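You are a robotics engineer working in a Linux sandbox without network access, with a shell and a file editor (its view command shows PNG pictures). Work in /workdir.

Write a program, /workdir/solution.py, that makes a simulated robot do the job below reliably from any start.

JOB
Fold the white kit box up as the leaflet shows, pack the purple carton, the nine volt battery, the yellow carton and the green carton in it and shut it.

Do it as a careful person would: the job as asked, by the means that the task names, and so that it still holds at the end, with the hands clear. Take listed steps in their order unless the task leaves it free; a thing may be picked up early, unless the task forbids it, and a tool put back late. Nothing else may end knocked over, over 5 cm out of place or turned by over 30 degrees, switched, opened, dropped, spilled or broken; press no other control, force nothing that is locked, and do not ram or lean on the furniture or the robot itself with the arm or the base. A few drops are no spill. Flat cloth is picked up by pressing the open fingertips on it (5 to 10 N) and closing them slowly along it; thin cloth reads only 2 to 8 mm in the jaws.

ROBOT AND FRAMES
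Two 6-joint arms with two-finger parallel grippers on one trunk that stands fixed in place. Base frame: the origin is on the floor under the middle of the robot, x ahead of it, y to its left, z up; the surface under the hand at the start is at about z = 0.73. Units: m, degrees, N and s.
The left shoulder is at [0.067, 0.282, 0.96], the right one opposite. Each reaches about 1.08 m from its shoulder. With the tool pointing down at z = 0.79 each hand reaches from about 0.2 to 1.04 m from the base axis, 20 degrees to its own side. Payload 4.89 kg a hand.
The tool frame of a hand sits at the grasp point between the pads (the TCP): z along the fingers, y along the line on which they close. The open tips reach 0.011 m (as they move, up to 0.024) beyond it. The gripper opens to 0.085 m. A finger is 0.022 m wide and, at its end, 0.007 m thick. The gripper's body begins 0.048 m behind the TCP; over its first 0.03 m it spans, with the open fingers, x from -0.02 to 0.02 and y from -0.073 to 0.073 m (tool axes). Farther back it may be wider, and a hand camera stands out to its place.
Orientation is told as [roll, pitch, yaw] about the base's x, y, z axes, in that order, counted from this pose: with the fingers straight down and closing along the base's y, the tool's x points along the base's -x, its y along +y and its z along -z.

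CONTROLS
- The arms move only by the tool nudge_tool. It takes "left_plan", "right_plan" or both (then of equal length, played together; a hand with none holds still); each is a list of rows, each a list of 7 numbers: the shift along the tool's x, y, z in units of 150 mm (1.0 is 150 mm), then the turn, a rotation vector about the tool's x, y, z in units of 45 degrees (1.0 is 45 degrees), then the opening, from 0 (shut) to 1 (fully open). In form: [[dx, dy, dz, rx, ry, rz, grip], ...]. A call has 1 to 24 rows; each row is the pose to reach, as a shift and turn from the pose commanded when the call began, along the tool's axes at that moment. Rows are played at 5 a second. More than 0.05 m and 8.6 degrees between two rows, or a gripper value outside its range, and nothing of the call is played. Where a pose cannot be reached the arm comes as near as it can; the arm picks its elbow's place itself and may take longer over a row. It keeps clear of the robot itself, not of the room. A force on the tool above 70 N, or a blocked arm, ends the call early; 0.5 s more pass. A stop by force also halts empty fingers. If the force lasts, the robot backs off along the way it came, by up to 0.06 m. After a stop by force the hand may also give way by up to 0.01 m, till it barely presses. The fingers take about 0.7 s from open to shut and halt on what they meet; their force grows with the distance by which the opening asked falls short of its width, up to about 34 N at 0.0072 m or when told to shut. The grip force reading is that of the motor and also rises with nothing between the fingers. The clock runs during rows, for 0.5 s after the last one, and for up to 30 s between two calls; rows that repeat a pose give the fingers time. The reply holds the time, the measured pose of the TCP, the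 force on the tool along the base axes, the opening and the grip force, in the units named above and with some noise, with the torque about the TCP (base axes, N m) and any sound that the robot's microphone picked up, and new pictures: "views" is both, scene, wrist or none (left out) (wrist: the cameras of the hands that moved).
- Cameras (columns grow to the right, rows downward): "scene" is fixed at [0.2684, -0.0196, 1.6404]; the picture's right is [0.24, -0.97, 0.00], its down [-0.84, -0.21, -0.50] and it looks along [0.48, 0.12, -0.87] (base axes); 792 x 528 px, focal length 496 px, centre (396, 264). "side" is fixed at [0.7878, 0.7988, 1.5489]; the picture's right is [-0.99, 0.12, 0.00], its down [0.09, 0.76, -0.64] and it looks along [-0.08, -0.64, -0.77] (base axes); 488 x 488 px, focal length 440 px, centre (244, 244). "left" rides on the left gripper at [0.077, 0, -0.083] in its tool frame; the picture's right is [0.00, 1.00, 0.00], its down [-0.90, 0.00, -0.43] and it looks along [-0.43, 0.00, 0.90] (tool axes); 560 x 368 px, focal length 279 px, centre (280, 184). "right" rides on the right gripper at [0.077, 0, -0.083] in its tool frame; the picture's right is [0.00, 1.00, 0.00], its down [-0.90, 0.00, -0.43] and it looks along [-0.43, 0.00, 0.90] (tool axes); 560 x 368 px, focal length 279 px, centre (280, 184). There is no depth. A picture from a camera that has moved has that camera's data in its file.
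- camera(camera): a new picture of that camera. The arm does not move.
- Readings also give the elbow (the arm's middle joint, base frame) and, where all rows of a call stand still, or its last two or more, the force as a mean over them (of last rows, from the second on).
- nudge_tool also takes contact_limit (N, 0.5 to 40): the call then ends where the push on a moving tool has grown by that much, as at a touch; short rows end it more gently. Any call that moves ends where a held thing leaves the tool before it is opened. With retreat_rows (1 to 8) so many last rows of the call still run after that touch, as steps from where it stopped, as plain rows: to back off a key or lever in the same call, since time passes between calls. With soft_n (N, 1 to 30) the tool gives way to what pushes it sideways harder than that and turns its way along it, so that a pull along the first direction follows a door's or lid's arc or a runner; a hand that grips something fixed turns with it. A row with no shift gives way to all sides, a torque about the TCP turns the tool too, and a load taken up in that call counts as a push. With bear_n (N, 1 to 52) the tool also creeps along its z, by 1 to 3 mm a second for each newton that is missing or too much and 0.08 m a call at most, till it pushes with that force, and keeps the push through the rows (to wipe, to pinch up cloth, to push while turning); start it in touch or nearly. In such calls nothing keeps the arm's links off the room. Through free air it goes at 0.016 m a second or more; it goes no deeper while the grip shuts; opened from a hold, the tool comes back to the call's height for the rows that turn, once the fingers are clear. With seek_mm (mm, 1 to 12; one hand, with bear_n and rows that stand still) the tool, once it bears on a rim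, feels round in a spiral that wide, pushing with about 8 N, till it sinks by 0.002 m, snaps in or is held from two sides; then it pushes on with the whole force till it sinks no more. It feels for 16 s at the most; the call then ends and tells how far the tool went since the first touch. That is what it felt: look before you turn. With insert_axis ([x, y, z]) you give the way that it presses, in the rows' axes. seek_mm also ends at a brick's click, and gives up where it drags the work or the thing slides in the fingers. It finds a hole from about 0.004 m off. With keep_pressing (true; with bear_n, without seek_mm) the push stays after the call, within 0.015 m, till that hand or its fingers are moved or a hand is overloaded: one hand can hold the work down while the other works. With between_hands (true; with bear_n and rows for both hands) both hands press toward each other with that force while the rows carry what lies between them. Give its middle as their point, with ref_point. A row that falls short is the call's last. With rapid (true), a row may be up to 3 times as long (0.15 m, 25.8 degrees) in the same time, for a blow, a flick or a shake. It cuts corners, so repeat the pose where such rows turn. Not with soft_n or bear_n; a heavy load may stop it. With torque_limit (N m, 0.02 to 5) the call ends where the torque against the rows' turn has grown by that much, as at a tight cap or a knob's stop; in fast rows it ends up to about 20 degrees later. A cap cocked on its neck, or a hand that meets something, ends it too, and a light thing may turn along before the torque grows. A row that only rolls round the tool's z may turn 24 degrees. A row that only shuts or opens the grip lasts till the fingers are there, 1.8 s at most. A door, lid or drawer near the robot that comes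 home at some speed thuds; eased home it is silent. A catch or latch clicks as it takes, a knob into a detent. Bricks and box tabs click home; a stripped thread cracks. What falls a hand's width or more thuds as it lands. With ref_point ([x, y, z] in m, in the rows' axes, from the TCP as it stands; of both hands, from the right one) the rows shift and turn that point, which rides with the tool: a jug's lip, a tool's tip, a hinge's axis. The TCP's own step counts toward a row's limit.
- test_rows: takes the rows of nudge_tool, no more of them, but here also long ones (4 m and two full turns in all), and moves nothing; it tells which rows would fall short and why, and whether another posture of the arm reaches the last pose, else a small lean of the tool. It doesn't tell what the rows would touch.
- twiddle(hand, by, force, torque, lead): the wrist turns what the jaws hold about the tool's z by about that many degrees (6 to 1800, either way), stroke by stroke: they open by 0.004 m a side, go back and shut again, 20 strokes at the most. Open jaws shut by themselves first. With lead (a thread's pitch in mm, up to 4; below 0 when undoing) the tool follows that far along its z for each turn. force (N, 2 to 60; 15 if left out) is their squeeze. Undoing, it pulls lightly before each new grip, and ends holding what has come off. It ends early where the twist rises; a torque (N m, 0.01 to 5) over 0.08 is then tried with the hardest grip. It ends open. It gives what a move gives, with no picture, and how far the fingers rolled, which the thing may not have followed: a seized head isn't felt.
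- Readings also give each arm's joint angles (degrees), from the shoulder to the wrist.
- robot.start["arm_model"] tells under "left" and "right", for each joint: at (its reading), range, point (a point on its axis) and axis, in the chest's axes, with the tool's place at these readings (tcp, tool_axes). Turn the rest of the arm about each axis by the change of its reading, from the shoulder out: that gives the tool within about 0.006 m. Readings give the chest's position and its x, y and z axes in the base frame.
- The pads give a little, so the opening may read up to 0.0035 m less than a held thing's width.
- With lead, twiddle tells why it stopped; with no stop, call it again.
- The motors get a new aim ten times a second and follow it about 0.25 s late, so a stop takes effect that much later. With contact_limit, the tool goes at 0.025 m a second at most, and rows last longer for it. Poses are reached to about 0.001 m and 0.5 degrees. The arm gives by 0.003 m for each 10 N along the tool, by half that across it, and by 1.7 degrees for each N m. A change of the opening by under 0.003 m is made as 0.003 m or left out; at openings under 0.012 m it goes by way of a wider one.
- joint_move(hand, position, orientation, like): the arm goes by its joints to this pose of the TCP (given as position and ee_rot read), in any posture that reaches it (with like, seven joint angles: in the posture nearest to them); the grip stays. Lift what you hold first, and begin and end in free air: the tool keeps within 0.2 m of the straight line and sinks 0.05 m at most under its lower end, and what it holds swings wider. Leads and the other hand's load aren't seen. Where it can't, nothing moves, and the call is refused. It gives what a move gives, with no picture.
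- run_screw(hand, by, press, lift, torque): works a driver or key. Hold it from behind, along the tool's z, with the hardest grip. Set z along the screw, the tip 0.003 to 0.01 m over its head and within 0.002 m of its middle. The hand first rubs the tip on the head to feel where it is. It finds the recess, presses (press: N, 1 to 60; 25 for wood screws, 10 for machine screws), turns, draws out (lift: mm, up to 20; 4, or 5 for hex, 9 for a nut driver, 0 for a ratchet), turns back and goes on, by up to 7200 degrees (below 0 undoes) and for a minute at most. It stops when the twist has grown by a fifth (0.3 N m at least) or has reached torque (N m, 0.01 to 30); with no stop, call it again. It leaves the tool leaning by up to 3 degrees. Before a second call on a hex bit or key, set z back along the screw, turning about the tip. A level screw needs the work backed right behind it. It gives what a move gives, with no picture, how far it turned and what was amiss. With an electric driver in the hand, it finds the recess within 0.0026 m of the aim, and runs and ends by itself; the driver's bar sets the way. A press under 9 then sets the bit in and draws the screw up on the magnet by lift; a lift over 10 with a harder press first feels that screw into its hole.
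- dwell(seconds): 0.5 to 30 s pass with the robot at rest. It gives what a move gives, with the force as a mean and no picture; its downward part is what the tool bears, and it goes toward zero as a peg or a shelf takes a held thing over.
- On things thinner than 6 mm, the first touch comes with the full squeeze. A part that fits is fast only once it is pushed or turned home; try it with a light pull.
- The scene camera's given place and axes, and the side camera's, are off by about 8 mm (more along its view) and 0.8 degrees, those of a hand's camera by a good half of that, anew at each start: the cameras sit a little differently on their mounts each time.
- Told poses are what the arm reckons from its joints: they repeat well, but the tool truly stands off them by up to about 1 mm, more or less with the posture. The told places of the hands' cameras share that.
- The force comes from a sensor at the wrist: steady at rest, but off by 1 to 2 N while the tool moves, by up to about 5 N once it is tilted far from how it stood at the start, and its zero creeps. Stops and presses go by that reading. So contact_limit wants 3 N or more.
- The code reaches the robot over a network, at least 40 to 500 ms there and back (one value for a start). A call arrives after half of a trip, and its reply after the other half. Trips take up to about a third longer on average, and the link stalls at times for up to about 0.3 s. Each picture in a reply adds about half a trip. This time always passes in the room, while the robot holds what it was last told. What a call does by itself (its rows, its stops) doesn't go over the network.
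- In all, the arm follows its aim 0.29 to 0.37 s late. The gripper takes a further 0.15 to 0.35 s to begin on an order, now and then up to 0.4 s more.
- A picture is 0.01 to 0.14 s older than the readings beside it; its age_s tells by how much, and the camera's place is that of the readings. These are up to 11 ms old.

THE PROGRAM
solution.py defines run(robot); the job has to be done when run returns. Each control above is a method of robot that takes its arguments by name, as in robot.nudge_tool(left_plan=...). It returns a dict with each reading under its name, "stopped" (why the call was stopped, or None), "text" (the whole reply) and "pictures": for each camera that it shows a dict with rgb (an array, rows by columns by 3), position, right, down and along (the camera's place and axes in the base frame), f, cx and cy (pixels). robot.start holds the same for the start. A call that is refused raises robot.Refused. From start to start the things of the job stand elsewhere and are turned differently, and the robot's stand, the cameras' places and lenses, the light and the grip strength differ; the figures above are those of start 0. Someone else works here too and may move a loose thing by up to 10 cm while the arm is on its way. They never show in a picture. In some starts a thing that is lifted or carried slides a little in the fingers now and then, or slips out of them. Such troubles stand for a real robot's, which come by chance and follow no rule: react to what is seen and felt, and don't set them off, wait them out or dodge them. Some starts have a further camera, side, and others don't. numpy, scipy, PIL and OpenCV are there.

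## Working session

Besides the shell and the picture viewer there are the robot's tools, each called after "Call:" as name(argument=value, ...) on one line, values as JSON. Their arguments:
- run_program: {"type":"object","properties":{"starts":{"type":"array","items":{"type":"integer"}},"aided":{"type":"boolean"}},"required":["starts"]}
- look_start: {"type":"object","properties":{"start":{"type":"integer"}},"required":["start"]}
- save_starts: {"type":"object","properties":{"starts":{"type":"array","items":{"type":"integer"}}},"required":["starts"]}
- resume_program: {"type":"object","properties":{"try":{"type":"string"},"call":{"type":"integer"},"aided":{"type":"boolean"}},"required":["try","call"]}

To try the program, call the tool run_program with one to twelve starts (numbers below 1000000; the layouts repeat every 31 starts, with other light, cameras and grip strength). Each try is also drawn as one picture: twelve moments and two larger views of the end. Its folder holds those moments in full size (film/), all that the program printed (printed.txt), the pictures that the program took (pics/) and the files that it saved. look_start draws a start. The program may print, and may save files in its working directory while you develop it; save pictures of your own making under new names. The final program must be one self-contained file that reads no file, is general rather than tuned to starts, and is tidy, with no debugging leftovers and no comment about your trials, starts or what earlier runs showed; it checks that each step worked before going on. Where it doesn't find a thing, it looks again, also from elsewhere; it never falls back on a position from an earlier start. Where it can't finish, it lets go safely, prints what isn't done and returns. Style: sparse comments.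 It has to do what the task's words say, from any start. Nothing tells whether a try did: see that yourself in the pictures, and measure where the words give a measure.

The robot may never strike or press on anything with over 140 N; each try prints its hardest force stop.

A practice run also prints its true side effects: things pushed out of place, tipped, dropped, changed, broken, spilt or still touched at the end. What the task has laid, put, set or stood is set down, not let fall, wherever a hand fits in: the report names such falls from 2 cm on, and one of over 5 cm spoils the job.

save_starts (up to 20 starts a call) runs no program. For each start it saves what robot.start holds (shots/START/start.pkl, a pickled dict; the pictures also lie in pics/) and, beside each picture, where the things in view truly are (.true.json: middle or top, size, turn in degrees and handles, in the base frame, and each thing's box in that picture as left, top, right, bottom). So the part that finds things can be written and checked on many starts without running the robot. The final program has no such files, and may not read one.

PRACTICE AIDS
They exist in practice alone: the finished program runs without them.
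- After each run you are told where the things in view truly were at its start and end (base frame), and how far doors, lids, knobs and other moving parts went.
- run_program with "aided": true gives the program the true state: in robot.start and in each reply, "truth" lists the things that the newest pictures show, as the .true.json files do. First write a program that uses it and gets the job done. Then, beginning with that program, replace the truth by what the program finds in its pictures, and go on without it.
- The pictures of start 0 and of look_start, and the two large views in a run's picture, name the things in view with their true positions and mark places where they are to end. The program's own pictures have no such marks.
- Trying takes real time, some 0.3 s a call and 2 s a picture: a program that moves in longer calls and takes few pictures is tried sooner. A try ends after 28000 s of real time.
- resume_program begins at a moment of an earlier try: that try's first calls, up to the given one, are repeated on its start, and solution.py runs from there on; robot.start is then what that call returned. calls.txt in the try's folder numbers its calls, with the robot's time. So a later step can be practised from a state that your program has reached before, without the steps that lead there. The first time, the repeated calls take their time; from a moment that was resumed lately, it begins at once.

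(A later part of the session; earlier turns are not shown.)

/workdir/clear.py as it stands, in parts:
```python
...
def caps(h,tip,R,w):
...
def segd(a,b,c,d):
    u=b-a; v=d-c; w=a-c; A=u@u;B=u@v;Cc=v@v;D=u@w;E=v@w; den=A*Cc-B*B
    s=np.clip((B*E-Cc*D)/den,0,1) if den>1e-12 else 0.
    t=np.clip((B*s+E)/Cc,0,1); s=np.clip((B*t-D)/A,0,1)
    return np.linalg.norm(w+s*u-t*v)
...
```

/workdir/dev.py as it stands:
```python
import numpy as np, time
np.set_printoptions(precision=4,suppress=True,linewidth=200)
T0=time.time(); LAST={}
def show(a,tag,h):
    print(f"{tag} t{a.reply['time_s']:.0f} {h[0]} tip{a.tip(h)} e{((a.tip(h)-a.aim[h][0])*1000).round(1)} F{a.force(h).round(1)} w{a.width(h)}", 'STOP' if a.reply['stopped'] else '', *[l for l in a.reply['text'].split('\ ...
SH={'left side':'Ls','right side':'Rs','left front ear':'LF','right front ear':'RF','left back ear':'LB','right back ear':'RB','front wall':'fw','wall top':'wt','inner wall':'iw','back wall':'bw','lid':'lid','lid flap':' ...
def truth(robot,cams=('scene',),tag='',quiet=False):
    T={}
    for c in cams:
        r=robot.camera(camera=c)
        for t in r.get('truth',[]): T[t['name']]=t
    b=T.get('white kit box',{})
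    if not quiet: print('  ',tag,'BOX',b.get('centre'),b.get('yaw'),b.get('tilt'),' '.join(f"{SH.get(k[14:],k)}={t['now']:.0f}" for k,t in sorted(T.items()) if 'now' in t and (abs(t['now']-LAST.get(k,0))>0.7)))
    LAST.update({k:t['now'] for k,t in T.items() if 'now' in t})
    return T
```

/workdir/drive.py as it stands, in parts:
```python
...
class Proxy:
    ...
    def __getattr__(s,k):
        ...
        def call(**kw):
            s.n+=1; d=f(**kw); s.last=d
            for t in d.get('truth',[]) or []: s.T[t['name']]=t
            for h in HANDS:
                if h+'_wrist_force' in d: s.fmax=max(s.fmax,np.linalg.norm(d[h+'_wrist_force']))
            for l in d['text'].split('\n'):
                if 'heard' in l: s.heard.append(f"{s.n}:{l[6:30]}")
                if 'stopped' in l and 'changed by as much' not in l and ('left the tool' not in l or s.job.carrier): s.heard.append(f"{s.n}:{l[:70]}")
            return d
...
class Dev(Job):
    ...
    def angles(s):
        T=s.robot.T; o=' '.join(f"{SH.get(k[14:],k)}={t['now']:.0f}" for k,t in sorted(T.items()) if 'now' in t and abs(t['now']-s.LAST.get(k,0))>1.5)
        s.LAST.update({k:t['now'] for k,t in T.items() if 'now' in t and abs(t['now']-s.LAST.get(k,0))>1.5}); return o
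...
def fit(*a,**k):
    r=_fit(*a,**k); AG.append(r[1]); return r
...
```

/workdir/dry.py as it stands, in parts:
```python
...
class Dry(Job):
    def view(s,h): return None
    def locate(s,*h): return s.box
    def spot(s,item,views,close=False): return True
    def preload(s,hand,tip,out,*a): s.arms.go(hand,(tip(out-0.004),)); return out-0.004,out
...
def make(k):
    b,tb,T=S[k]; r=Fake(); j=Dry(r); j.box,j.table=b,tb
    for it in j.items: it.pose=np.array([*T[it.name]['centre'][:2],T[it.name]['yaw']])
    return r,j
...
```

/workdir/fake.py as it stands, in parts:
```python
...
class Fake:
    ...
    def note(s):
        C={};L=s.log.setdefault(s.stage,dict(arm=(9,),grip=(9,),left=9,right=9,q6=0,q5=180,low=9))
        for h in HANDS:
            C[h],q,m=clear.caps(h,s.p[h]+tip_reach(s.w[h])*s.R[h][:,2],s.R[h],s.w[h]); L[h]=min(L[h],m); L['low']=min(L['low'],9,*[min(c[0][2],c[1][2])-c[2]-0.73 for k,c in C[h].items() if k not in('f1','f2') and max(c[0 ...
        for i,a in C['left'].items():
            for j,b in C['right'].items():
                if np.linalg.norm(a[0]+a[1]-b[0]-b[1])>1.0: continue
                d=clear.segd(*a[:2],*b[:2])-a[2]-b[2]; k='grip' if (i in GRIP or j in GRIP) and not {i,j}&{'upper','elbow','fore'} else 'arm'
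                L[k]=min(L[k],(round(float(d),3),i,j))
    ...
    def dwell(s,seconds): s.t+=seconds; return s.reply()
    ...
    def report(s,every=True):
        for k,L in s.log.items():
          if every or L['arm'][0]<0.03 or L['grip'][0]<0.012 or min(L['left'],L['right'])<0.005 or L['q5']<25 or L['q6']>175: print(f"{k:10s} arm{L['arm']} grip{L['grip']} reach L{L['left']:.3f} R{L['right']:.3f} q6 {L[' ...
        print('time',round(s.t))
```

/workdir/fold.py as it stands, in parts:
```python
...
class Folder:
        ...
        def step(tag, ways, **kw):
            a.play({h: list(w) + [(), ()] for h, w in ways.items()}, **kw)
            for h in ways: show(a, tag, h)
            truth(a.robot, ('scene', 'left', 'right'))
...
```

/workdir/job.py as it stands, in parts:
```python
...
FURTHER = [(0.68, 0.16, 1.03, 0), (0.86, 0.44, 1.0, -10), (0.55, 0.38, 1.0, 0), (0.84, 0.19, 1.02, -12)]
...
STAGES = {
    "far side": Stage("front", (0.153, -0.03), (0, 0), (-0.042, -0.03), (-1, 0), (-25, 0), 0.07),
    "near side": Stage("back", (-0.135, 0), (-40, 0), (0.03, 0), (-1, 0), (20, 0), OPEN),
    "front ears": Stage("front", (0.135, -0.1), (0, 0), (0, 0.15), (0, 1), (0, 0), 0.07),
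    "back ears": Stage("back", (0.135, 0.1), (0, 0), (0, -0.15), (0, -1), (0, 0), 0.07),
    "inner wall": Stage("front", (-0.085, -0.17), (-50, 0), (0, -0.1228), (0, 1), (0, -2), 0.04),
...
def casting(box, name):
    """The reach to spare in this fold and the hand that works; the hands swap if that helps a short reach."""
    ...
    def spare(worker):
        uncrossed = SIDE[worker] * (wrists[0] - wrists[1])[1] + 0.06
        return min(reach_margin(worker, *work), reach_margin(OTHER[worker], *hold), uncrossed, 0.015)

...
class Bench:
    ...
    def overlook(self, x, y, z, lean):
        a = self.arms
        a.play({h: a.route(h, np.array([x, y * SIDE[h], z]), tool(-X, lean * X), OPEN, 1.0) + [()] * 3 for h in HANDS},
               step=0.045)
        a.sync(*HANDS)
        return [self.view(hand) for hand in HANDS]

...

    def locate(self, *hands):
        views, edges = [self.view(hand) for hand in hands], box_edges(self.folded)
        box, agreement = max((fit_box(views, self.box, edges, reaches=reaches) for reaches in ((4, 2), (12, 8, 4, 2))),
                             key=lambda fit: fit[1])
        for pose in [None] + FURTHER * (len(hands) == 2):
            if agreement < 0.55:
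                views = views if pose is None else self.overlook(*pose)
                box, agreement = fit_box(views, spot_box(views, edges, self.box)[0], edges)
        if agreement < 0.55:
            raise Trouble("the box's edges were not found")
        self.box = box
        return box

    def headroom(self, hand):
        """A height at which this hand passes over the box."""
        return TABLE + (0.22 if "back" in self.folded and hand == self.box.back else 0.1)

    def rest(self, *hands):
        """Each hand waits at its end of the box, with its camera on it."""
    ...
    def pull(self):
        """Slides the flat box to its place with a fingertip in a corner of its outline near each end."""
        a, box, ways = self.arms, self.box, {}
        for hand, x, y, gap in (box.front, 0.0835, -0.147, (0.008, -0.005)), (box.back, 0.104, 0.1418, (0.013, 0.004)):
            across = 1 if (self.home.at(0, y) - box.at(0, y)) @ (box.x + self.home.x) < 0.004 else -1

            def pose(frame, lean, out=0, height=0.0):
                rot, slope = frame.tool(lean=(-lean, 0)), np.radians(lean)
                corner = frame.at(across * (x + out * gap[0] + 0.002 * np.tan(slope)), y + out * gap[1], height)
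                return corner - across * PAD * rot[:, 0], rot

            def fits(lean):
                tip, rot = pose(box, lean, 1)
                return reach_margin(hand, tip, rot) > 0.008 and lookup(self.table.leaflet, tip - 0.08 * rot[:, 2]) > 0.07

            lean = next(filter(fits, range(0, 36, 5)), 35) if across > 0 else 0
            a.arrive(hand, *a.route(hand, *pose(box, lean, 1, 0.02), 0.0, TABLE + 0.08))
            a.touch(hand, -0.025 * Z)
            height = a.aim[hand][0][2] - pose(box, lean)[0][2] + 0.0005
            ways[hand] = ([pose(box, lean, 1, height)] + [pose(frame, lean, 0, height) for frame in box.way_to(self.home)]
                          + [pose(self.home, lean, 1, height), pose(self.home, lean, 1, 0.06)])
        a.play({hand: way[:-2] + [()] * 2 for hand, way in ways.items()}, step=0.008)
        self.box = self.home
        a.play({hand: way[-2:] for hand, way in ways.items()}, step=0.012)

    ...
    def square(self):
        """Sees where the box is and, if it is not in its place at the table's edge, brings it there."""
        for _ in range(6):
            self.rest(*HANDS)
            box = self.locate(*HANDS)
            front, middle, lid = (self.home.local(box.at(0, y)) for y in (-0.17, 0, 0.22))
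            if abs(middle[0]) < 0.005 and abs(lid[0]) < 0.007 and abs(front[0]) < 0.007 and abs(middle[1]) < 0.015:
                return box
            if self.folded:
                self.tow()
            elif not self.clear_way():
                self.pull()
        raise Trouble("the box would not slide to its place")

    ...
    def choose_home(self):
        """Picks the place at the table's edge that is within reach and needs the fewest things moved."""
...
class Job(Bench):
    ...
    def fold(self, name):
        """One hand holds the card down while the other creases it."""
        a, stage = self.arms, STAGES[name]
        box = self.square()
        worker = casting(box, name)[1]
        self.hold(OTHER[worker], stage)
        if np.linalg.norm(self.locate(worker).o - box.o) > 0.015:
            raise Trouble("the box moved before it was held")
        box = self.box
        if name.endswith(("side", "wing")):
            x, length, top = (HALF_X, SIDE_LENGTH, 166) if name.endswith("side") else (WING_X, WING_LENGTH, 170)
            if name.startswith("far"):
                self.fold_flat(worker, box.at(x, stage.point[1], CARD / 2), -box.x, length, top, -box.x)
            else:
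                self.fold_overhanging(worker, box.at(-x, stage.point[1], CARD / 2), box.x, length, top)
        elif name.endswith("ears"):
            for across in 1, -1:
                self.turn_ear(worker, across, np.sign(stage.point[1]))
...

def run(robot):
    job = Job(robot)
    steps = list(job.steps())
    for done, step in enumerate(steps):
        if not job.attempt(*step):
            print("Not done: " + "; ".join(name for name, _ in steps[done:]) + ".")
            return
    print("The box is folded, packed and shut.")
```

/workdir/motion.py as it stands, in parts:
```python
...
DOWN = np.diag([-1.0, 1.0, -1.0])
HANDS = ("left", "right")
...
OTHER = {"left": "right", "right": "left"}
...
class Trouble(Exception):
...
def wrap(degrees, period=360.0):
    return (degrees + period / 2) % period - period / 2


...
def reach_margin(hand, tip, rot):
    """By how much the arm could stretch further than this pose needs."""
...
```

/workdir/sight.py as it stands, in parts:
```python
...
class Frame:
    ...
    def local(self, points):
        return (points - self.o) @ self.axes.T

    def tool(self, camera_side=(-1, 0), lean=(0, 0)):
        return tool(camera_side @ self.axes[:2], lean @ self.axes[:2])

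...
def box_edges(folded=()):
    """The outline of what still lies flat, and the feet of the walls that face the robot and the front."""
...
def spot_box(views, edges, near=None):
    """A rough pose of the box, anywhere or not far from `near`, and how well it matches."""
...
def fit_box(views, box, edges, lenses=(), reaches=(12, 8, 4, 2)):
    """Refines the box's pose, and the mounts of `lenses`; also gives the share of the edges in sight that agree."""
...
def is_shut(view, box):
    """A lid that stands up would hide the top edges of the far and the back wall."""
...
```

Call:
run_program(starts=[14,20,0,21], aided=true)

```text
start 14: the program ran to its end; ended at 442 s after 198 calls; force stops 0; side effects: none; picture: runs/043_start14/film.png
truly, at the start (base frame, m): white kit box middle [0.783, -0.067, 0.731], turned 0.0 degrees; purple carton middle [0.755, 0.301, 0.738], turned 124.0 degrees; white kit box inside top [0.783, -0.065, 0.733], turned 0.0 degrees; nine volt battery middle [0.935, 0.329, 0.739], turned -139.0 degrees; yellow carton middle [0.729, -0.305, 0.74], turned 39.0 degrees; green carton middle [0.946, -0.368, 0.739], turned 58.0 degrees; white kit box left lid wing middle [0.683, 0.143, 0.731], turned to 0.0 degrees (shut 90.0, open 0.0); white kit box lid flap middle [0.784, 0.235, 0.731], turned to 0.0 degrees (shut 90.0, open 0.0); white kit box lid middle [0.783, 0.139, 0.731], turned to 0.0 degrees (shut 90.0, open 0.0); white kit box left back ear middle [0.673, 0.039, 0.731], turned to 0.0 degrees (shut 90.0, open 0.0); white kit box inner wall middle [0.783, -0.227, 0.731], turned to 0.0 degrees (shut 90.0, open 0.0); white kit box wall top middle [0.783, -0.2, 0.731], turned to -0.0 degrees (shut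 90.0, open 0.0); white kit box back wall middle [0.783, 0.039, 0.731], turned to -0.0 degrees (shut 90.0, open 0.0); white kit box left front ear middle [0.672, -0.174, 0.731], turned to -0.0 degrees (shut 90.0, open 0.0); white kit box front wall middle [0.783, -0.173, 0.731], turned to -0.0 degrees (shut 90.0, open 0.0); white kit box right lid wing middle [0.884, 0.142, 0.731], turned to 0.0 degrees (shut 90.0, open 0.0)
truly, at the end (base frame, m): white kit box middle [0.699, -0.056, 0.732], turned 0.0 degrees; purple carton middle [0.763, 0.333, 0.738], turned 123.0 degrees; white kit box inside top [0.699, -0.054, 0.733], turned 0.0 degrees; nine volt battery middle [0.935, 0.329, 0.739], turned -139.0 degrees; yellow carton middle [0.78, -0.312, 0.74], turned 39.0 degrees; green carton middle [0.946, -0.368, 0.739], turned 58.0 degrees; white kit box right back ear middle [0.759, 0.019, 0.757], turned to 97.4 degrees (shut 90.0, open 0.0); white kit box left back ear middle [0.638, 0.019, 0.756], turned to 97.0 degrees (shut 90.0, open 0.0); white kit box right side middle [0.786, -0.056, 0.756], turned to 87.7 degrees (shut 90.0, open 0.0); white kit box back wall middle [0.699, 0.05, 0.732], turned to 0.0 degrees (shut 90.0, open 0.0); white kit box left side middle [0.611, -0.056, 0.756], turned to 88.0 degrees (shut 90.0, open 0.0); white kit box right front ear middle [0.757, -0.138, 0.757], turned to 82.5 degrees (shut 90.0, open 0.0); white kit box left front ear middle [0.64, -0.14, 0.757], turned to 79.5 degrees (shut 90.0, open 0.0); white kit box front wall middle [0.699, -0.162, 0.732], turned to 0.0 degrees (shut 90.0, open 0.0); white kit box lid middle [0.699, 0.15, 0.731], turned to -0.0 degrees (shut 90.0, open 0.0); white kit box inner wall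 middle [0.699, -0.211, 0.747], turned to 39.3 degrees (shut 90.0, open 0.0)
truly, parts that move: white kit box left lid wing turns from 90 (shut) to 0 (open) degrees: 0 at the start, 0 to 0 on the way, -0 at the end; white kit box lid flap turns from 90 (shut) to 0 (open) degrees: 0 at the start, 0 to 0 on the way, 0 at the end; white kit box lid turns from 90 (shut) to 0 (open) degrees: 0 at the start, 0 to 0.1 on the way, -0 at the end; white kit box left back ear turns from 90 (shut) to 0 (open) degrees: 0 at the start, -70.7 to 163.6 on the way, 97 at the end; white kit box inner wall turns from 90 (shut) to 0 (open) degrees: 0 at the start, 0 to 73.6 on the way, 39.3 at the end; white kit box wall top turns from 90 (shut) to 0 (open) degrees: -0 at the start, -0 to 6.4 on the way, 0.3 at the end; white kit box back wall turns from 90 (shut) to 0 (open) degrees: -0 at the start, -0.1 to 0.2 on the way, 0 at the end; white kit box left front ear turns from 90 (shut) to 0 (open) degrees: -0 at the start, -70.7 to 151.8 on the way, 79.5 at the end
ended at step 7 False

start 20: the program ran to its end; ended at 615 s after 228 calls; force stops 0; side effects: none; picture: runs/043_start20/film.png
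truly, at the start (base frame, m): white kit box middle [0.858, 0.061, 0.731], turned 142.0 degrees; purple carton middle [0.775, 0.343, 0.738], turned -167.0 degrees; white kit box inside top [0.857, 0.06, 0.733], turned 142.0 degrees; nine volt battery middle [0.889, 0.403, 0.739], turned -66.0 degrees; yellow carton middle [0.794, -0.268, 0.74], turned 132.0 degrees; green carton middle [0.905, -0.279, 0.739], turned 68.0 degrees; white kit box lid flap middle [0.672, -0.177, 0.731], turned to 0.0 degrees (shut 90.0, open 0.0); white kit box left lid wing middle [0.809, -0.165, 0.731], turned to 0.0 degrees (shut 90.0, open 0.0); white kit box lid middle [0.731, -0.101, 0.731], turned to -0.0 degrees (shut 90.0, open 0.0); white kit box right lid wing middle [0.65, -0.042, 0.731], turned to 0.0 degrees (shut 90.0, open 0.0); white kit box left back ear middle [0.881, -0.089, 0.731], turned to 0.0 degrees (shut 90.0, open 0.0); white kit box back wall middle [0.793, -0.022, 0.731], turned to -0.0 degrees (shut 90.0, open 0.0); white kit box right back ear middle [0.706, 0.047, 0.731], turned to 0.0 degrees (shut 90.0, open 0.0)
truly, at the end (base frame, m): white kit box middle [0.749, 0.055, 0.732], turned 179.0 degrees; purple carton middle [0.786, 0.369, 0.738], turned -167.0 degrees; white kit box inside top [0.749, 0.053, 0.733], turned 179.0 degrees; nine volt battery middle [0.889, 0.403, 0.739], turned -66.0 degrees; yellow carton middle [0.943, 0.309, 0.74], turned 131.0 degrees; green carton middle [0.905, -0.279, 0.739], turned 68.0 degrees; white kit box left back ear middle [0.809, -0.021, 0.756], turned to 97.1 degrees (shut 90.0, open 0.0); white kit box right back ear middle [0.688, -0.02, 0.757], turned to 96.6 degrees (shut 90.0, open 0.0); white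 kit box left side middle [0.836, 0.054, 0.756], turned to 88.7 degrees (shut 90.0, open 0.0); white kit box back wall middle [0.748, -0.051, 0.731], turned to -0.0 degrees (shut 90.0, open 0.0); white kit box right side middle [0.662, 0.055, 0.756], turned to 87.3 degrees (shut 90.0, open 0.0); white kit box left front ear middle [0.808, 0.138, 0.756], turned to 79.4 degrees (shut 90.0, open 0.0); white kit box right front ear middle [0.691, 0.138, 0.757], turned to 80.4 degrees (shut 90.0, open 0.0); white kit box front wall middle [0.75, 0.16, 0.732], turned to 0.0 degrees (shut 90.0, open 0.0); white kit box lid middle [0.747, -0.152, 0.731], turned to 0.0 degrees (shut 90.0, open 0.0); white kit box inner wall middle [0.751, 0.209, 0.747], turned to 39.7 degrees (shut 90.0, open 0.0)
truly, parts that move: white kit box lid flap turns from 90 (shut) to 0 (open) degrees: 0 at the start, 0 to 0 on the way, 0 at the end; white kit box left lid wing turns from 90 (shut) to 0 (open) degrees: 0 at the start, 0 to 0.1 on the way, 0.1 at the end; white kit box lid turns from 90 (shut) to 0 (open) degrees: -0 at the start, -0 to 0.1 on the way, 0 at the end; white kit box right lid wing turns from 90 (shut) to 0 (open) degrees: 0 at the start, -0.1 to 0 on the way, -0.1 at the end; white kit box left back ear turns from 90 (shut) to 0 (open) degrees: 0 at the start, -68.4 to 163.5 on the way, 97.1 at the end; white kit box back wall turns from 90 (shut) to 0 (open) degrees: -0 at the start, -0.1 to 0.2 on the way, -0 at the end; white kit box right back ear turns from 90 (shut) to 0 (open) degrees: 0 at the start, -70.4 to 162.4 on the way, 96.6 at the end; white kit box right side turns from 90 (shut) to 0 (open) degrees: 0 at the start, 0 to 158.2 on the way, 87.3 at the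 end
ended at step 7 False

start 0: the program ran to its end; ended at 498 s after 193 calls; force stops 0; side effects: none; picture: runs/043_start0/film.png
truly, at the start (base frame, m): white kit box middle [0.7, 0.089, 0.731], turned -20.0 degrees; purple carton middle [1.065, 0.3, 0.738], turned -26.0 degrees; white kit box inside top [0.7, 0.09, 0.733], turned -20.0 degrees; nine volt battery middle [0.978, 0.432, 0.739], turned 94.0 degrees; yellow carton middle [0.737, -0.233, 0.74], turned -55.0 degrees; green carton middle [0.497, -0.038, 0.739], turned 97.0 degrees; white kit box inner wall middle [0.645, -0.062, 0.731], turned to -0.0 degrees (shut 90.0, open 0.0); white kit box wall top middle [0.654, -0.036, 0.731], turned to -0.0 degrees (shut 90.0, open 0.0); white kit box front wall middle [0.664, -0.011, 0.731], turned to -0.0 degrees (shut 90.0, open 0.0); white kit box right front ear middle [0.767, -0.05, 0.731], turned to -0.0 degrees (shut 90.0, open 0.0); white kit box left back ear middle [0.632, 0.225, 0.731], turned to 0.0 degrees (shut 90.0, open 0.0); white kit box left lid wing middle [0.677, 0.32, 0.731], turned to 0.0 degrees (shut 90.0, open 0.0); white kit box left front ear middle [0.559, 0.025, 0.731], turned to -0.0 degrees (shut 90.0, open 0.0); white kit box left side middle [0.596, 0.127, 0.731], turned to 0.0 degrees (shut 90.0, open 0.0); white kit box back wall middle [0.736, 0.188, 0.731], turned to -0.0 degrees (shut 90.0, open 0.0); white kit box lid middle [0.77, 0.283, 0.731], turned to -0.0 degrees (shut 90.0, open 0.0)
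truly, at the end (base frame, m): white kit box middle [0.556, 0.067, 0.732], turned -45.0 degrees; purple carton middle [1.065, 0.3, 0.738], turned -26.0 degrees; white kit box inside top [0.557, 0.068, 0.733], turned -45.0 degrees; nine volt battery middle [0.978, 0.432, 0.739], turned 94.0 degrees; yellow carton middle [0.737, -0.233, 0.74], turned -55.0 degrees; green carton middle [0.56, -0.192, 0.739], turned 97.0 degrees; white kit box left front ear middle [0.456, 0.049, 0.757], turned to 81.0 degrees (shut 90.0, open 0.0); white kit box right front ear middle [0.538, -0.034, 0.756], turned to 79.0 degrees (shut 90.0, open 0.0); white kit box wall top middle [0.462, -0.028, 0.732], turned to 0.2 degrees (shut 90.0, open 0.0); white kit box front wall middle [0.481, -0.009, 0.732], turned to -0.0 degrees (shut 90.0, open 0.0); white kit box inner wall middle [0.443, -0.047, 0.732], turned to 0.3 degrees (shut 90.0, open 0.0); white kit box left side middle [0.493, 0.128, 0.756], turned to 87.9 degrees (shut 90.0, open 0.0); white kit box right side middle [0.618, 0.006, 0.756], turned to 88.4 degrees (shut 90.0, open 0.0); white kit box left back ear middle [0.565, 0.162, 0.756], turned to 98.1 degrees (shut 90.0, open 0.0); white kit box right back ear middle [0.651, 0.078, 0.756], turned to 96.7 degrees (shut 90.0, open 0.0); white kit box back wall middle [0.63, 0.142, 0.732], turned to 0.0 degrees (shut 90.0, open 0.0)
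truly, parts that move: white kit box inner wall turns from 90 (shut) to 0 (open) degrees: -0 at the start, -0 to 0.6 on the way, 0.3 at the end; white kit box wall top turns from 90 (shut) to 0 (open) degrees: -0 at the start, -0 to 1.1 on the way, 0.2 at the end; white kit box front wall turns from 90 (shut) to 0 (open) degrees: -0 at the start, -1 to -0 on the way, -0 at the end; white kit box right front ear turns from 90 (shut) to 0 (open) degrees: -0 at the start, -70.9 to 150.1 on the way, 79 at the end; white kit box left back ear turns from 90 (shut) to 0 (open) degrees: 0 at the start, -72.5 to 165 on the way, 98.1 at the end; white kit box left lid wing turns from 90 (shut) to 0 (open) degrees: 0 at the start, 0 to 0 on the way, 0 at the end; white kit box left front ear turns from 90 (shut) to 0 (open) degrees: -0 at the start, -72.6 to 153.5 on the way, 81 at the end; white kit box left side turns from 90 (shut) to 0 (open) degrees: 0 at the start, 0 to 158.9 on the way, 87.9 at the end
ended at step 6 False

start 21: the program ran to its end; ended at 484 s after 204 calls; force stops 0; side effects: none; picture: runs/043_start21/film.png
truly, at the start (base frame, m): white kit box middle [0.788, -0.074, 0.731], turned -28.0 degrees; purple carton middle [0.677, 0.273, 0.738], turned 147.0 degrees; white kit box inside top [0.789, -0.073, 0.733], turned -28.0 degrees; nine volt battery middle [0.974, 0.29, 0.739], turned 41.0 degrees; yellow carton middle [0.62, -0.043, 0.74], turned -93.0 degrees; green carton middle [0.903, -0.363, 0.739], turned 118.0 degrees; white kit box inner wall middle [0.714, -0.216, 0.731], turned to 0.0 degrees (shut 90.0, open 0.0); white kit box left lid wing middle [0.797, 0.158, 0.731], turned to 0.0 degrees (shut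 90.0, open 0.0); white kit box wall top middle [0.726, -0.192, 0.731], turned to -0.0 degrees (shut 90.0, open 0.0); white kit box left front ear middle [0.641, -0.118, 0.731], turned to -0.0 degrees (shut 90.0, open 0.0); white kit box front wall middle [0.739, -0.168, 0.731], turned to -0.0 degrees (shut 90.0, open 0.0); white kit box left back ear middle [0.74, 0.07, 0.731], turned to 0.0 degrees (shut 90.0, open 0.0); white kit box right front ear middle [0.836, -0.221, 0.731], turned to -0.0 degrees (shut 90.0, open 0.0); white kit box lid flap middle [0.929, 0.193, 0.731], turned to 0.0 degrees (shut 90.0, open 0.0); white kit box lid middle [0.884, 0.108, 0.731], turned to 0.0 degrees (shut 90.0, open 0.0); white kit box left side middle [0.69, -0.023, 0.731], turned to -0.0 degrees (shut 90.0, open 0.0)
truly, at the end (base frame, m): white kit box middle [0.651, -0.058, 0.732], turned 0.0 degrees; purple carton middle [0.698, 0.339, 0.738], turned 147.0 degrees; white kit box inside top [0.651, -0.056, 0.733], turned 0.0 degrees; nine volt battery middle [0.974, 0.29, 0.739], turned 41.0 degrees; yellow carton middle [0.732, -0.323, 0.74], turned -95.0 degrees; green carton middle [0.903, -0.363, 0.739], turned 118.0 degrees; white kit box right front ear middle [0.709, -0.138, 0.757], turned to 86.2 degrees (shut 90.0, open 0.0); white kit box left front ear middle [0.592, -0.141, 0.757], turned to 79.7 degrees (shut 90.0, open 0.0); white kit box wall top middle [0.651, -0.191, 0.732], turned to 0.2 degrees (shut 90.0, open 0.0); white kit box front wall middle [0.651, -0.163, 0.732], turned to -0.1 degrees (shut 90.0, open 0.0); white kit box inner wall middle [0.651, -0.218, 0.732], turned to 0.3 degrees (shut 90.0, open 0.0); white kit box right side middle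 [0.738, -0.058, 0.756], turned to 87.4 degrees (shut 90.0, open 0.0); white kit box left side middle [0.563, -0.058, 0.756], turned to 87.9 degrees (shut 90.0, open 0.0); white kit box right back ear middle [0.712, 0.017, 0.757], turned to 97.3 degrees (shut 90.0, open 0.0); white kit box left back ear middle [0.59, 0.018, 0.756], turned to 96.5 degrees (shut 90.0, open 0.0); white kit box back wall middle [0.651, 0.048, 0.732], turned to 0.0 degrees (shut 90.0, open 0.0)
truly, parts that move: white kit box inner wall turns from 90 (shut) to 0 (open) degrees: 0 at the start, 0 to 0.5 on the way, 0.3 at the end; white kit box left lid wing turns from 90 (shut) to 0 (open) degrees: 0 at the start, 0 to 0 on the way, -0 at the end; white kit box wall top turns from 90 (shut) to 0 (open) degrees: -0 at the start, -0 to 0.9 on the way, 0.2 at the end; white kit box left front ear turns from 90 (shut) to 0 (open) degrees: -0 at the start, -70.1 to 151.2 on the way, 79.7 at the end; white kit box front wall turns from 90 (shut) to 0 (open) degrees: -0 at the start, -1.2 to -0 on the way, -0.1 at the end; white kit box left back ear turns from 90 (shut) to 0 (open) degrees: 0 at the start, -70.1 to 162.6 on the way, 96.5 at the end; white kit box right front ear turns from 90 (shut) to 0 (open) degrees: -0 at the start, -68.8 to 153.3 on the way, 86.2 at the end; white kit box lid flap turns from 90 (shut) to 0 (open) degrees: 0 at the start, 0 to 0 on the way, 0 at the end
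ended at step 6 False
```

```bash
cd /workdir; cut -c1-170 runs/043_start14/log.txt | grep -v spot; for s in 20 0 21; do echo == $s; grep -v "spot\|preload" runs/043_start$s/log.txt | cut -c1-150 | awk '/^\[2\]/{p=1} !p||/Trying|Drawing|FAILED|hook/'; done
```

```text
[0] find the box and the things to pack ok call 23 t37 F1 
[1] choose where to fold ok call 23 t37 F0 
  home [0.698, -0.059, 90.0] edge 0.637 end -0.439
  #26 loc lr ag0.99/3 err[0.2 0.2] -0.1 off[84.8 -8.1] -0.1 
  #68 loc lr ag0.99/2 err[0.  0.2] -0.1 off[84.9 -8. ] -0.1 
  pull
  #77 loc lr ag1.00/2 err[ 0.4 -0.4] 0.2 off[2.6 4.5] -0.8 
  #81 loc r ag0.92/2 err[-0.3 -0.1] 0.2 off[3.2 4.2] -0.8 
  preload out41.4 edge48.0
  preload out42.4 edge46.8
[2] fold the far side ok call 100 t193 F31 RB=-40 RF=-39 Rs=94
  #103 loc lr ag1.00/2 err[-0.3  0.2] -0.2 off[4.3 2.9] -1.2 
  tow
  #111 loc lr ag1.00/2 err[ 0.7 -0.3] 0.1 off[-0.7 -0.6] 0.1 Rs=90
  #115 loc l ag0.93/2 err[ 1.2 -0.4] -0.1 off[-1.3 -0.5] -0.1 
[3] fold the near side ok call 123 t256 F32 LB=-39 LF=-39 Ls=94
  #126 loc lr ag0.95/2 err[ 0.4 -0.4] -0.2 off[-1.4 -0.5] -0.2 
  #130 loc r ag0.76/2 err[-0.1 -0.3] -0.2 off[-0.9 -0.5] -0.2 
[4] fold the front ears ok call 139 t298 F31 LF=80 Ls=87 RF=82 Rs=88
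  #142 loc lr ag0.89/2 err[ 0.6 -0.7] -0.0 off[-0.7 -0.2] -0.0 
  #146 loc l ag0.83/2 err[ 0.9 -0.5] -0.1 off[-0.9 -0.4] -0.1 
[5] fold the back ears ok call 157 t354 F29 LB=97 RB=98
  #160 loc lr ag0.91/2 err[-0.5 -0.3] -0.1 off[-0.6 -0.6] -0.1 
  #164 loc r ag0.78/2 err[ 0.9 -0.1] 0.1 off[-0.9 -0.8] 0.1 
  hook iw=39
[6] fold the inner wall ok call 171 t390 F31 
  #174 loc lr ag0.96/2 err[ 0.  -0.1] 0.0 off[-0.1 -0.8] 0.0 
  #178 loc r ag0.11/3 err[ 1.  -0.1] 0.0 off[-0.1 -0.8] 0.0 
Trying to fold the front: the box's edges were not found.
  #183 loc lr ag0.95/2 err[0.2 0.5] -0.0 off[-0.2  0.6] -0.0 
  #187 loc r ag0.35/3 err[ 1.2 -0.5] -0.0 off[-0.2  0.6] -0.0 
Trying to fold the front: the box's edges were not found.
  #192 loc lr ag0.96/2 err[0.7 0.1] -0.0 off[0.3 2. ] -0.0 
  #196 loc r ag0.34/3 err[0.7 0.1] -0.0 off[0.3 2. ] -0.0 
Trying to fold the front: the box's edges were not found.
[7] fold the front FAILED call 198 t442 F29 
== 20
[0] find the box and the things to pack ok call 23 t47 F1 
[1] choose where to fold ok call 23 t47 F0 
  home [0.75, 0.058, -90.0] edge 0.689 end -0.342
  #26 loc lr ag1.00/3 err[0.3 1.1] -0.1 off[108.6  -4.3] -38.1 
  #88 loc lr ag1.00/2 err[-0.3  0.4] -0.1 off[108.6  -4.4] -38.1 
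  pull
  #98 loc lr ag1.00/2 err[-0.1  0.2] 0.3 off[-12.8 -20.4] -6.7 
  pull
  #107 loc lr ag0.99/2 err[0.1 0.8] 0.0 off[ 0.  -3.1] 0.0 
  #111 loc l ag0.92/2 err[-0.8  1.2] 0.1 off[ 0.9 -3.5] 0.1 
  hook iw=40
Trying to fold the front: the box's edges were not found.
Trying to fold the front: the box's edges were not found.
Trying to fold the front: the box's edges were not found.
[7] fold the front FAILED call 228 t615 F28 
== 0
[0] find the box and the things to pack ok call 23 t42 F2 
[1] choose where to fold ok call 23 t42 F0 
  home [0.557, 0.067, 45.0] edge 0.286 end 0.211
  #26 loc lr ag0.99/3 err[0.8 0.1] 0.1 off[ 84.4 116.2] 25.1 
  #48 loc lr ag1.00/2 err[0.8 0.2] 0.1 off[ 84.4 116.1] 25.1 
  pull
  #58 loc lr ag1.00/2 err[0.2 0.2] 0.4 off[ 9.9 18.8] -1.6 
  pull
  #67 loc lr ag1.00/2 err[ 0.9 -0.2] 0.2 off[-4.1  7.3] -2.8 
  pull
  #76 loc lr ag1.00/2 err[0.1 0.3] 0.0 off[0.9 3.9] -1.0 
  #80 loc r ag0.87/2 err[0.9 0.2] -0.0 off[0.8 3.3] -1.0 
Trying to fold the inner wall: the left hand fell short of its aim.
Trying to fold the inner wall: the left hand fell short of its aim.
Trying to fold the inner wall: the left hand fell short of its aim.
[6] fold the inner wall FAILED call 193 t498 F31 
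== 21
[0] find the box and the things to pack ok call 23 t39 F1 
[1] choose where to fold ok call 23 t39 F0 
  home [0.651, -0.059, 90.0] edge 0.59 end -0.439
  #26 loc lr ag0.97/3 err[-1.2  0. ] 0.3 off[138.1 -16. ] -27.7 
  #87 loc lr ag0.99/2 err[-1.3 -0. ] 0.3 off[138.3 -16.1] -27.7 
  pull
  #97 loc lr ag0.99/2 err[-0.3 -0.3] 0.4 off[2.4 2.8] -0.6 
  #101 loc r ag0.86/2 err[-0.9  0.4] 0.2 off[3.  2.1] -0.8 
Trying to fold the inner wall: the box's edges were not found.
Trying to fold the inner wall: the box's edges were not found.
Trying to fold the inner wall: the box's edges were not found.
[6] fold the inner wall FAILED call 204 t484 F31 
```

```bash
cd /workdir && grep -n "inner wall" runs/043_start0/log.txt | head -3; sed -n 158,166p runs/043_start0/calls.txt | cut -c1-260; python - <<'EOF'
from dry import *
r,j=make(0); j.choose_home(); b=j.home
for n,st in STAGES.items():
    work = b.at(*st.point), b.tool(lean=st.lean); hold = b.at(*st.spot), b.tool(st.camera_side, st.tilt)
    w=[t-0.266*R[:,2] for t,R in (work,hold)]
    print(n,st.worker,casting(b,n),np.round(w,2).tolist(),[round(reach_margin(h,*p),3) for h in HANDS for p in (work,hold)])
EOF
```

```text
38:Trying to fold the inner wall: the left hand fell short of its aim.
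41:Trying to fold the inner wall: the left hand fell short of its aim.
44:Trying to fold the inner wall: the left hand fell short of its aim.
158 406.4 s camera
159 412.3 s nudge_tool
160 414.0 s nudge_tool
161 417.3 s nudge_tool
162 419.0 s nudge_tool
163 419.2 s camera
164 424.1 s nudge_tool
165 427.2 s nudge_tool
166 428.6 s nudge_tool
far side front (0.015, 'right') [[0.65, -0.07, 1.0], [0.43, 0.15, 0.97]] [np.float64(0.165), np.float64(0.471), np.float64(0.242), np.float64(0.248)]
near side back (0.015, 'left') [[0.34, 0.28, 0.93], [0.65, -0.02, 0.98]] [np.float64(0.601), np.float64(0.187), np.float64(0.171), np.float64(0.219)]
front ears front (0.015, 'right') [[0.58, -0.1, 1.0], [0.67, 0.17, 1.0]] [np.float64(0.187), np.float64(0.273), np.float64(0.316), np.float64(0.08)]
back ears back (0.015, 'left') [[0.73, 0.04, 1.0], [0.45, -0.04, 1.0]] [np.float64(0.16), np.float64(0.323), np.float64(0.117), np.float64(0.385)]
inner wall front (0.015, 'left') [[0.24, 0.15, 0.9], [0.47, -0.03, 1.0]] [np.float64(0.55), np.float64(0.324), np.float64(0.332), np.float64(0.367)]
front front (0.015, 'right') [[0.49, -0.01, 1.0], [0.66, 0.16, 0.97]] [np.float64(0.324), np.float64(0.272), np.float64(0.334), np.float64(0.076)]
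far wing back (np.float64(-0.003144776571182062), 'right') [[0.81, 0.12, 1.0], [0.61, 0.33, 0.97]] [np.float64(0.114), np.float64(0.374), np.float64(-0.003), np.float64(-0.001)]
near wing front (np.float64(-0.0005015685787445046), 'left') [[0.51, 0.43, 0.93], [0.8, 0.13, 0.98]] [np.float64(0.476), np.float64(0.127), np.float64(-0.033), np.float64(-0.001)]
flap back (0.015, 'left') [[0.8, 0.3, 1.0], [0.62, 0.13, 0.98]] [np.float64(0.178), np.float64(0.294), np.float64(-0.112), np.float64(0.137)]
back back (0.015, 'left') [[0.44, 0.35, 0.9], [0.51, 0.02, 0.99]] [np.float64(0.515), np.float64(0.324), np.float64(0.064), np.float64(0.3)]
```

```bash
cd /workdir && python - <<'EOF'
s=open('job.py').read()
def sub(a,b,cnt=1):
    global s
    assert s.count(a)>=1,a
    s=s.replace(a,b,cnt)
def cut(a,b,new):
    global s
    i=s.index(a); k=s.index(b,i); s=s[:i]+new+s[k:]
sub("(box.back, 0.104, 0.1418, (0.013, 0.004))","(box.back, 0.1005, 0.139, (0.0165, 0.007))")
cut("    def locate(self","    def headroom",'''    def refit(self, views):
        """The pose at which the box's edges best agree with these views, and how well they do."""
        edges = box_edges(self.folded)
        fits = [fit_box(views, self.box, edges, reaches=reaches) for reaches in ((4, 2), (12, 8, 4, 2))]
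        if max(agreement for _, agreement in fits) < 0.75:
            fits.append(fit_box(views, spot_box(views, edges, self.box)[0], edges))
        return max(fits, key=lambda fit: fit[1])

    def locate(self):
        for pose in [None] + FURTHER:
            if pose is None:
                self.rest(*HANDS)
            box, agreement = self.refit(self.overlook(*pose) if pose else [self.view(hand) for hand in HANDS])
            if agreement > 0.55:
                self.box = box
                return box
        raise Trouble("the box's edges were not found")

''')
sub('''            self.rest(*HANDS)
            box = self.locate(*HANDS)
''','''            box = self.locate()
''')
cut("        if np.linalg.norm(self.locate(worker)","        if name.endswith((",'''        held, agreement = self.refit([self.view(worker)])
        if agreement > 0.6 and np.linalg.norm(held.o - box.o) > 0.005:
            raise Trouble("the box moved before it was held")
''')
sub('''        self.rest(*HANDS)
        self.robot.dwell(seconds=3)
        if not is_shut(self.view(front), self.locate(front)):''','''        box = self.locate()
        if not is_shut(self.view(front), box):''')
open('job.py','w').write(s)
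s=open('drive.py').read()
cut("    def locate(s","    def spot(s",'''    def refit(s,views):
        b,ag=Job.refit(s,views); t=s.robot.T.get('white kit box')
        e=f"err{b.local(np.array(t['centre']))[:2]*1000} {wrap(b.pose[2]-90-t['yaw']):.1f}" if t else ''
        print(f"  #{s.robot.n} loc{len(views)} ag{ag:.2f} {e} off{s.home.local(b.o)[:2]*1000} {wrap(b.pose[2]-s.home.pose[2]):.1f}",s.angles())
        return b,ag
''')
cut("AG=[]","def run(","")
sub("                if 'heard' in l:","                if 'short' in l: s.heard.append(f'{s.n}:{l[:160]}')\n                if 'heard' in l:")
open('drive.py','w').write(s)
s=open('dry.py').read()
sub("    def locate(s,*h): return s.box","    def refit(s,views): return s.box,1")
open('dry.py','w').write(s)
EOF
cat > solution.py <<'EOF'
import sys; sys.path.insert(0,'/workdir')
import drive
from drive import *
class D(Dev):
    def attempt(s,name,step):
        try: step(); return True
        except Trouble as e:
            print(e, s.robot.last['text'][:900]); return False
def run(robot): drive.run(robot,'/workdir/runs/043_start0/state6.pkl',cls=D)
EOF
grep "^\[5" runs/043_start0/log.txt
```

```text
[5] fold the back ears ok call 155 t403 F31 LB=98 RB=97
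```

Call:
resume_program(try="043_start0", call=155, aided=true)

```text
start 0: the program ran to its end; ended at 424 s after 9 calls; force stops 0; side effects: kit box front is still touched; kit box roll is still touched; picture: runs/044_start0/film.png
truly, at the start (base frame, m): white kit box middle [0.7, 0.089, 0.731], turned -20.0 degrees; purple carton middle [1.065, 0.3, 0.738], turned -26.0 degrees; white kit box inside top [0.7, 0.09, 0.733], turned -20.0 degrees; nine volt battery middle [0.978, 0.432, 0.739], turned 94.0 degrees; yellow carton middle [0.737, -0.233, 0.74], turned -55.0 degrees; green carton middle [0.497, -0.038, 0.739], turned 97.0 degrees; white kit box inner wall middle [0.645, -0.062, 0.731], turned to -0.0 degrees (shut 90.0, open 0.0); white kit box wall top middle [0.654, -0.036, 0.731], turned to -0.0 degrees (shut 90.0, open 0.0); white kit box front wall middle [0.664, -0.011, 0.731], turned to -0.0 degrees (shut 90.0, open 0.0); white kit box right front ear middle [0.767, -0.05, 0.731], turned to -0.0 degrees (shut 90.0, open 0.0); white kit box left back ear middle [0.632, 0.225, 0.731], turned to 0.0 degrees (shut 90.0, open 0.0); white kit box left lid wing middle [0.677, 0.32, 0.731], turned to 0.0 degrees (shut 90.0, open 0.0); white kit box left front ear middle [0.559, 0.025, 0.731], turned to -0.0 degrees (shut 90.0, open 0.0); white kit box left side middle [0.596, 0.127, 0.731], turned to 0.0 degrees (shut 90.0, open 0.0); white kit box back wall middle [0.736, 0.188, 0.731], turned to -0.0 degrees (shut 90.0, open 0.0); white kit box lid middle [0.77, 0.283, 0.731], turned to -0.0 degrees (shut 90.0, open 0.0)
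truly, at the end (base frame, m): white kit box middle [0.555, 0.067, 0.732], turned -45.0 degrees; purple carton middle [1.065, 0.3, 0.738], turned -26.0 degrees; white kit box inside top [0.557, 0.068, 0.733], turned -45.0 degrees; nine volt battery middle [0.978, 0.432, 0.739], turned 94.0 degrees; yellow carton middle [0.737, -0.233, 0.74], turned -55.0 degrees; green carton middle [0.56, -0.192, 0.739], turned 97.0 degrees; white kit box wall top middle [0.462, -0.028, 0.731], turned to 0.2 degrees (shut 90.0, open 0.0); white kit box front wall middle [0.481, -0.009, 0.731], turned to -0.1 degrees (shut 90.0, open 0.0); white kit box inner wall middle [0.443, -0.047, 0.732], turned to 0.3 degrees (shut 90.0, open 0.0); white kit box left front ear middle [0.456, 0.049, 0.757], turned to 81.0 degrees (shut 90.0, open 0.0); white kit box right front ear middle [0.538, -0.034, 0.756], turned to 79.0 degrees (shut 90.0, open 0.0); white kit box left side middle [0.493, 0.128, 0.756], turned to 87.9 degrees (shut 90.0, open 0.0); white kit box right side middle [0.618, 0.006, 0.756], turned to 88.4 degrees (shut 90.0, open 0.0); white kit box left back ear middle [0.564, 0.162, 0.756], turned to 98.1 degrees (shut 90.0, open 0.0); white kit box right back ear middle [0.651, 0.078, 0.756], turned to 96.7 degrees (shut 90.0, open 0.0); white kit box back wall middle [0.63, 0.142, 0.732], turned to 0.0 degrees (shut 90.0, open 0.0)
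truly, parts that move: white kit box inner wall turns from 90 (shut) to 0 (open) degrees: -0 at the start, -0 to 0.6 on the way, 0.3 at the end; white kit box wall top turns from 90 (shut) to 0 (open) degrees: -0 at the start, -0 to 1.1 on the way, 0.2 at the end; white kit box front wall turns from 90 (shut) to 0 (open) degrees: -0 at the start, -1 to -0 on the way, -0.1 at the end; white kit box right front ear turns from 90 (shut) to 0 (open) degrees: -0 at the start, -70.9 to 150.1 on the way, 79 at the end; white kit box left back ear turns from 90 (shut) to 0 (open) degrees: 0 at the start, -72.5 to 165 on the way, 98.1 at the end; white kit box left lid wing turns from 90 (shut) to 0 (open) degrees: 0 at the start, 0 to 0 on the way, 0 at the end; white kit box left front ear turns from 90 (shut) to 0 (open) degrees: -0 at the start, -72.6 to 153.5 on the way, 81 at the end; white kit box left side turns from 90 (shut) to 0 (open) degrees: 0 at the start, 0 to 158.9 on the way, 87.9 at the end
ended at step 6 False
```

```bash
cd /workdir && cut -c1-300 runs/044_start0/log.txt | head -24; cat clear.py | head -40
```

```text
  #158 loc2 ag0.84 err[0.4 0.1] 0.4 off[-2.2 -1.6] 0.4 LF=81 Ls=88 RF=79
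  #163 loc1 ag0.83 err[ 0.7 -0.1] 0.3 off[-2.6 -1.3] 0.3 LB=98 RB=97 Rs=88
the left hand fell short of its aim time_s: 424.1
left_position: [0.3448, 0.0322, 0.7844]
left_ee_rot: [-0.3, -50.2, -44.3]
left_wrist_force: [-1.1, -0.1, 1.3]
left_torque: [0.14, 0.06, 0.05]
left_width: 0.0
left_grasp_force: 26.6
left_joint angles: [32.6, 49.5, 0.0, 148.4, 247.5, 80.8, -7.5]
left_elbow: [0.328, 0.2401, 1.2359]
left hand out of reach, approached as far as the arm can: row 19 (row 19: the arm would meet the robot's body; short by 0.026 m and 0.0 degrees)
right_position: [0.4679, -0.0215, 0.7544]
right_ee_rot: [0.0, 1.8, -134.6]
right_wrist_force: [-4.9, -4.2, 30.0]
right_still pressing with: 30
right_torque: [-0.18, 0.48, 0.01]
right_width: 0.0416
right_grasp_force: 6.0
right_joint angles: [30.5, 32.5, 0.0, 113.6, 147.8, 89.5, 165.1]
right_elbow: [0.2532, -0.2979, 1.3189]
left joints allow a turn about the tool's z of: [160.0, -180.0]
chest position: [-0.0005, -0.0001, 0.96]
chest axes: [[1.0, 0.0, 0.0006],
import numpy as np, kin
from motion import *
def caps(h,tip,R,w):
    p=tip-tip_reach(w)*R[:,2]
    q,m,k=kin.ik(h,p,R); n=-k['n']*SIDE[h]; S=kin.SH[h]; e=k['elbow']; z=R[:,2]; x=R[:,0]; y=R[:,1]; W=k['W']; u=k['u']
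    t=p+0.0237*z; hw=0.045+0.014*w/0.085
    C={'upper':(S+0.138*n,e+0.138*n,0.05),'elbow':(e+0.02*n,e+0.14*n,0.055),'fore':(e,k['p4'],0.04),'w1':(k['p4']-0.02*n,k['p4']+0.12*n,0.04),
       'w2':(k['p5']-0.01*u,k['p5']+0.11*u,0.04),'w3':(W-0.02*z,t-0.13*z,0.04),'link':(t-0.085*z-hw*y,t-0.085*z+hw*y,0.02),
       'cam':(t-0.122*z+0.085*x-0.01*y,t-0.122*z+0.085*x+0.01*y,0.022),'blk':(t-0.122*z-0.035*x,t-0.122*z+0.07*x,0.022),
       'f1':(tip-0.011*z+(w/2+0.002)*y,t-0.06*z+(w/2+0.01)*y,0.012),'f2':(tip-0.011*z-(w/2+0.002)*y,t-0.06*z-(w/2+0.01)*y,0.012)}
    return C,q,m
def segd(a,b,c,d):
    u=b-a; v=d-c; w=a-c; A=u@u;B=u@v;Cc=v@v;D=u@w;E=v@w; den=A*Cc-B*B
    s=np.clip((B*E-Cc*D)/den,0,1) if den>1e-12 else 0.
    t=np.clip((B*s+E)/Cc,0,1); s=np.clip((B*t-D)/A,0,1)
    return np.linalg.norm(w+s*u-t*v)
def clearance(L,Rr):
    a,ql,ml=caps('left',*L); b,qr,mr=caps('right',*Rr)
    best=min((segd(*a[i][:2],*b[j][:2])-a[i][2]-b[j][2],i,j) for i in a for j in b)
    return best,ml,mr,ql,qr
if __name__=='__main__':
    c=np.array([0.726,-0.068,0.73])
    hold=(c+[0.03,0,0.006],tool(-X,20*X),0.085)
    R=tool(-X,-40*X); 
    for p in ([0.555,-0.047,0.868],[0.56,-0.068,0.72],[0.58,-0.068,0.72],[0.58,-0.02,0.72]):
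        print(p,clearance((np.array(p),R,0),hold)[:3])
    for l in (12,20,30):
        print(l,clearance((c+[-0.07,0,0.025],tool(-X,-l*X),0),hold)[:3],clearance((c+[-0.1,0,0.04],tool(-X,-l*X),0),hold)[:3])
    print('far',clearance((c+[-0.05,0,0.006],tool(-X,-20*X),0.085),(c+[0.068,0,0.025],tool(-X),0))[:3])
```

```bash
cd /workdir && python - <<'EOF'
s=open('job.py').read()
def sub(a,b,cnt=1):
    global s
    assert s.count(a)>=1,a
    s=s.replace(a,b,cnt)
sub('''        return min(reach_margin(worker, *work), reach_margin(OTHER[worker], *hold), uncrossed, 0.015)''',
'''        off_trunk = np.linalg.norm(wrists[0][:2]) - 0.33
        return min(reach_margin(worker, *work), reach_margin(OTHER[worker], *hold), uncrossed, off_trunk, 0.015)''')
open('job.py','w').write(s)
s=open('fake.py').read()
sub("        for i,a in C['left'].items():","""        for h in HANDS: L['trunk']=min(L.get('trunk',9),*[clear.segd(*C[h][k][:2],np.zeros(3),Z*1.2)-C[h][k][2] for k in('fore','w1','w2','w3','cam')])
        for i,a in C['left'].items():""")
sub("or L['q6']>175:","or L['q6']>175 or L['trunk']<0.2:")
sub("low {L['low']:.3f}","low {L['low']:.3f} trunk {L['trunk']:.3f}")
open('fake.py','w').write(s)
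from motion import *
import clear
R=Rotation.from_euler('xyz',[-0.3,-50.2,-44.3],degrees=True).as_matrix()@DOWN
C,q,m=clear.caps('left',np.array([0.3448,0.0322,0.7844])+0.0237*R[:,2],R,0)
print({k:round(clear.segd(*c[:2],np.zeros(3),Z*1.2)-c[2],3) for k,c in C.items()})
EOF
python dry.py "(0,3,21)" some | cut -c1-200
```

```text
{'upper': np.float64(0.198), 'elbow': np.float64(0.234), 'fore': np.float64(0.347), 'w1': np.float64(0.227), 'w2': np.float64(0.213), 'w3': np.float64(0.226), 'link': np.float64(0.262), 'cam': np.float64(0.249), 'blk': np.float64(0.262), 'f1': np.float64(0.325), 'f2': np.float64(0.309)}
--- start 0 home [ 0.61   0.113 45.   ] lid [ 0.546  0.05  45.   ] in way ['g'] r15 l15 r15 l15 l15 r15 r15 l15 l15 l15
fold the front arm(0.044, 'upper', 'w3') grip(0.032, 'blk', 'link') reach L0.067 R0.200 q6 159 q5 41 low 0.044 trunk 0.175
d the far wing arm(0.101, 'w3', 'w3') grip(0.019, 'blk', 'cam') reach L0.135 R0.013 q6 132 q5 65 low 0.050 trunk 0.190
 the near wing arm(0.101, 'w3', 'w3') grip(0.019, 'blk', 'cam') reach L0.135 R0.011 q6 130 q5 54 low 0.024 trunk 0.190
fold the flap arm(0.072, 'w2', 'w2') grip(0.046, 'blk', 'blk') reach L0.135 R0.016 q6 135 q5 70 low 0.051 trunk 0.190
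fold the back arm(0.132, 'w3', 'w3') grip(0.066, 'link', 'link') reach L0.135 R0.150 q6 130 q5 42 low 0.135 trunk 0.190
time 881
--- start 3 home [ 6.49e-01  8.80e-02 -9.00e+01] lid [ 6.49e-01  8.80e-02 -9.00e+01] in way [] l15 r15 l15 r15 l15 l15 r15 l15 r15 r15
time 745
--- start 21 home [ 6.51e-01 -5.80e-02  9.00e+01] lid [ 6.51e-01 -5.80e-02  9.00e+01] in way ['p', 'y'] r15 l15 r15 l15 r15 r15 l15 r15 l15 l15
time 847
```

```bash
cd /workdir && cat > res.py <<'EOF'
import sys,re
run,k=sys.argv[1],int(sys.argv[2]); until=sys.argv[3] if len(sys.argv)>3 else '99'
open('solution.py','w').write(f"import sys; sys.path.insert(0,'/workdir')\nimport drive\ndef run(robot): drive.run(robot,'/workdir/runs/{run}/state{k}.pkl',until={until})\n" if k else f"import sys; sys.path.insert(0,'/workdir')\nimport drive\ndef run(robot): drive.run(robot,until={until})\n")
if k: print([l[:70] for l in open(f'runs/{run}/log.txt') if l.startswith(f'[{k-1}]')])
EOF
python res.py 043_start14 7
```

```text
['[6] fold the inner wall ok call 171 t390 F31 \n']
```

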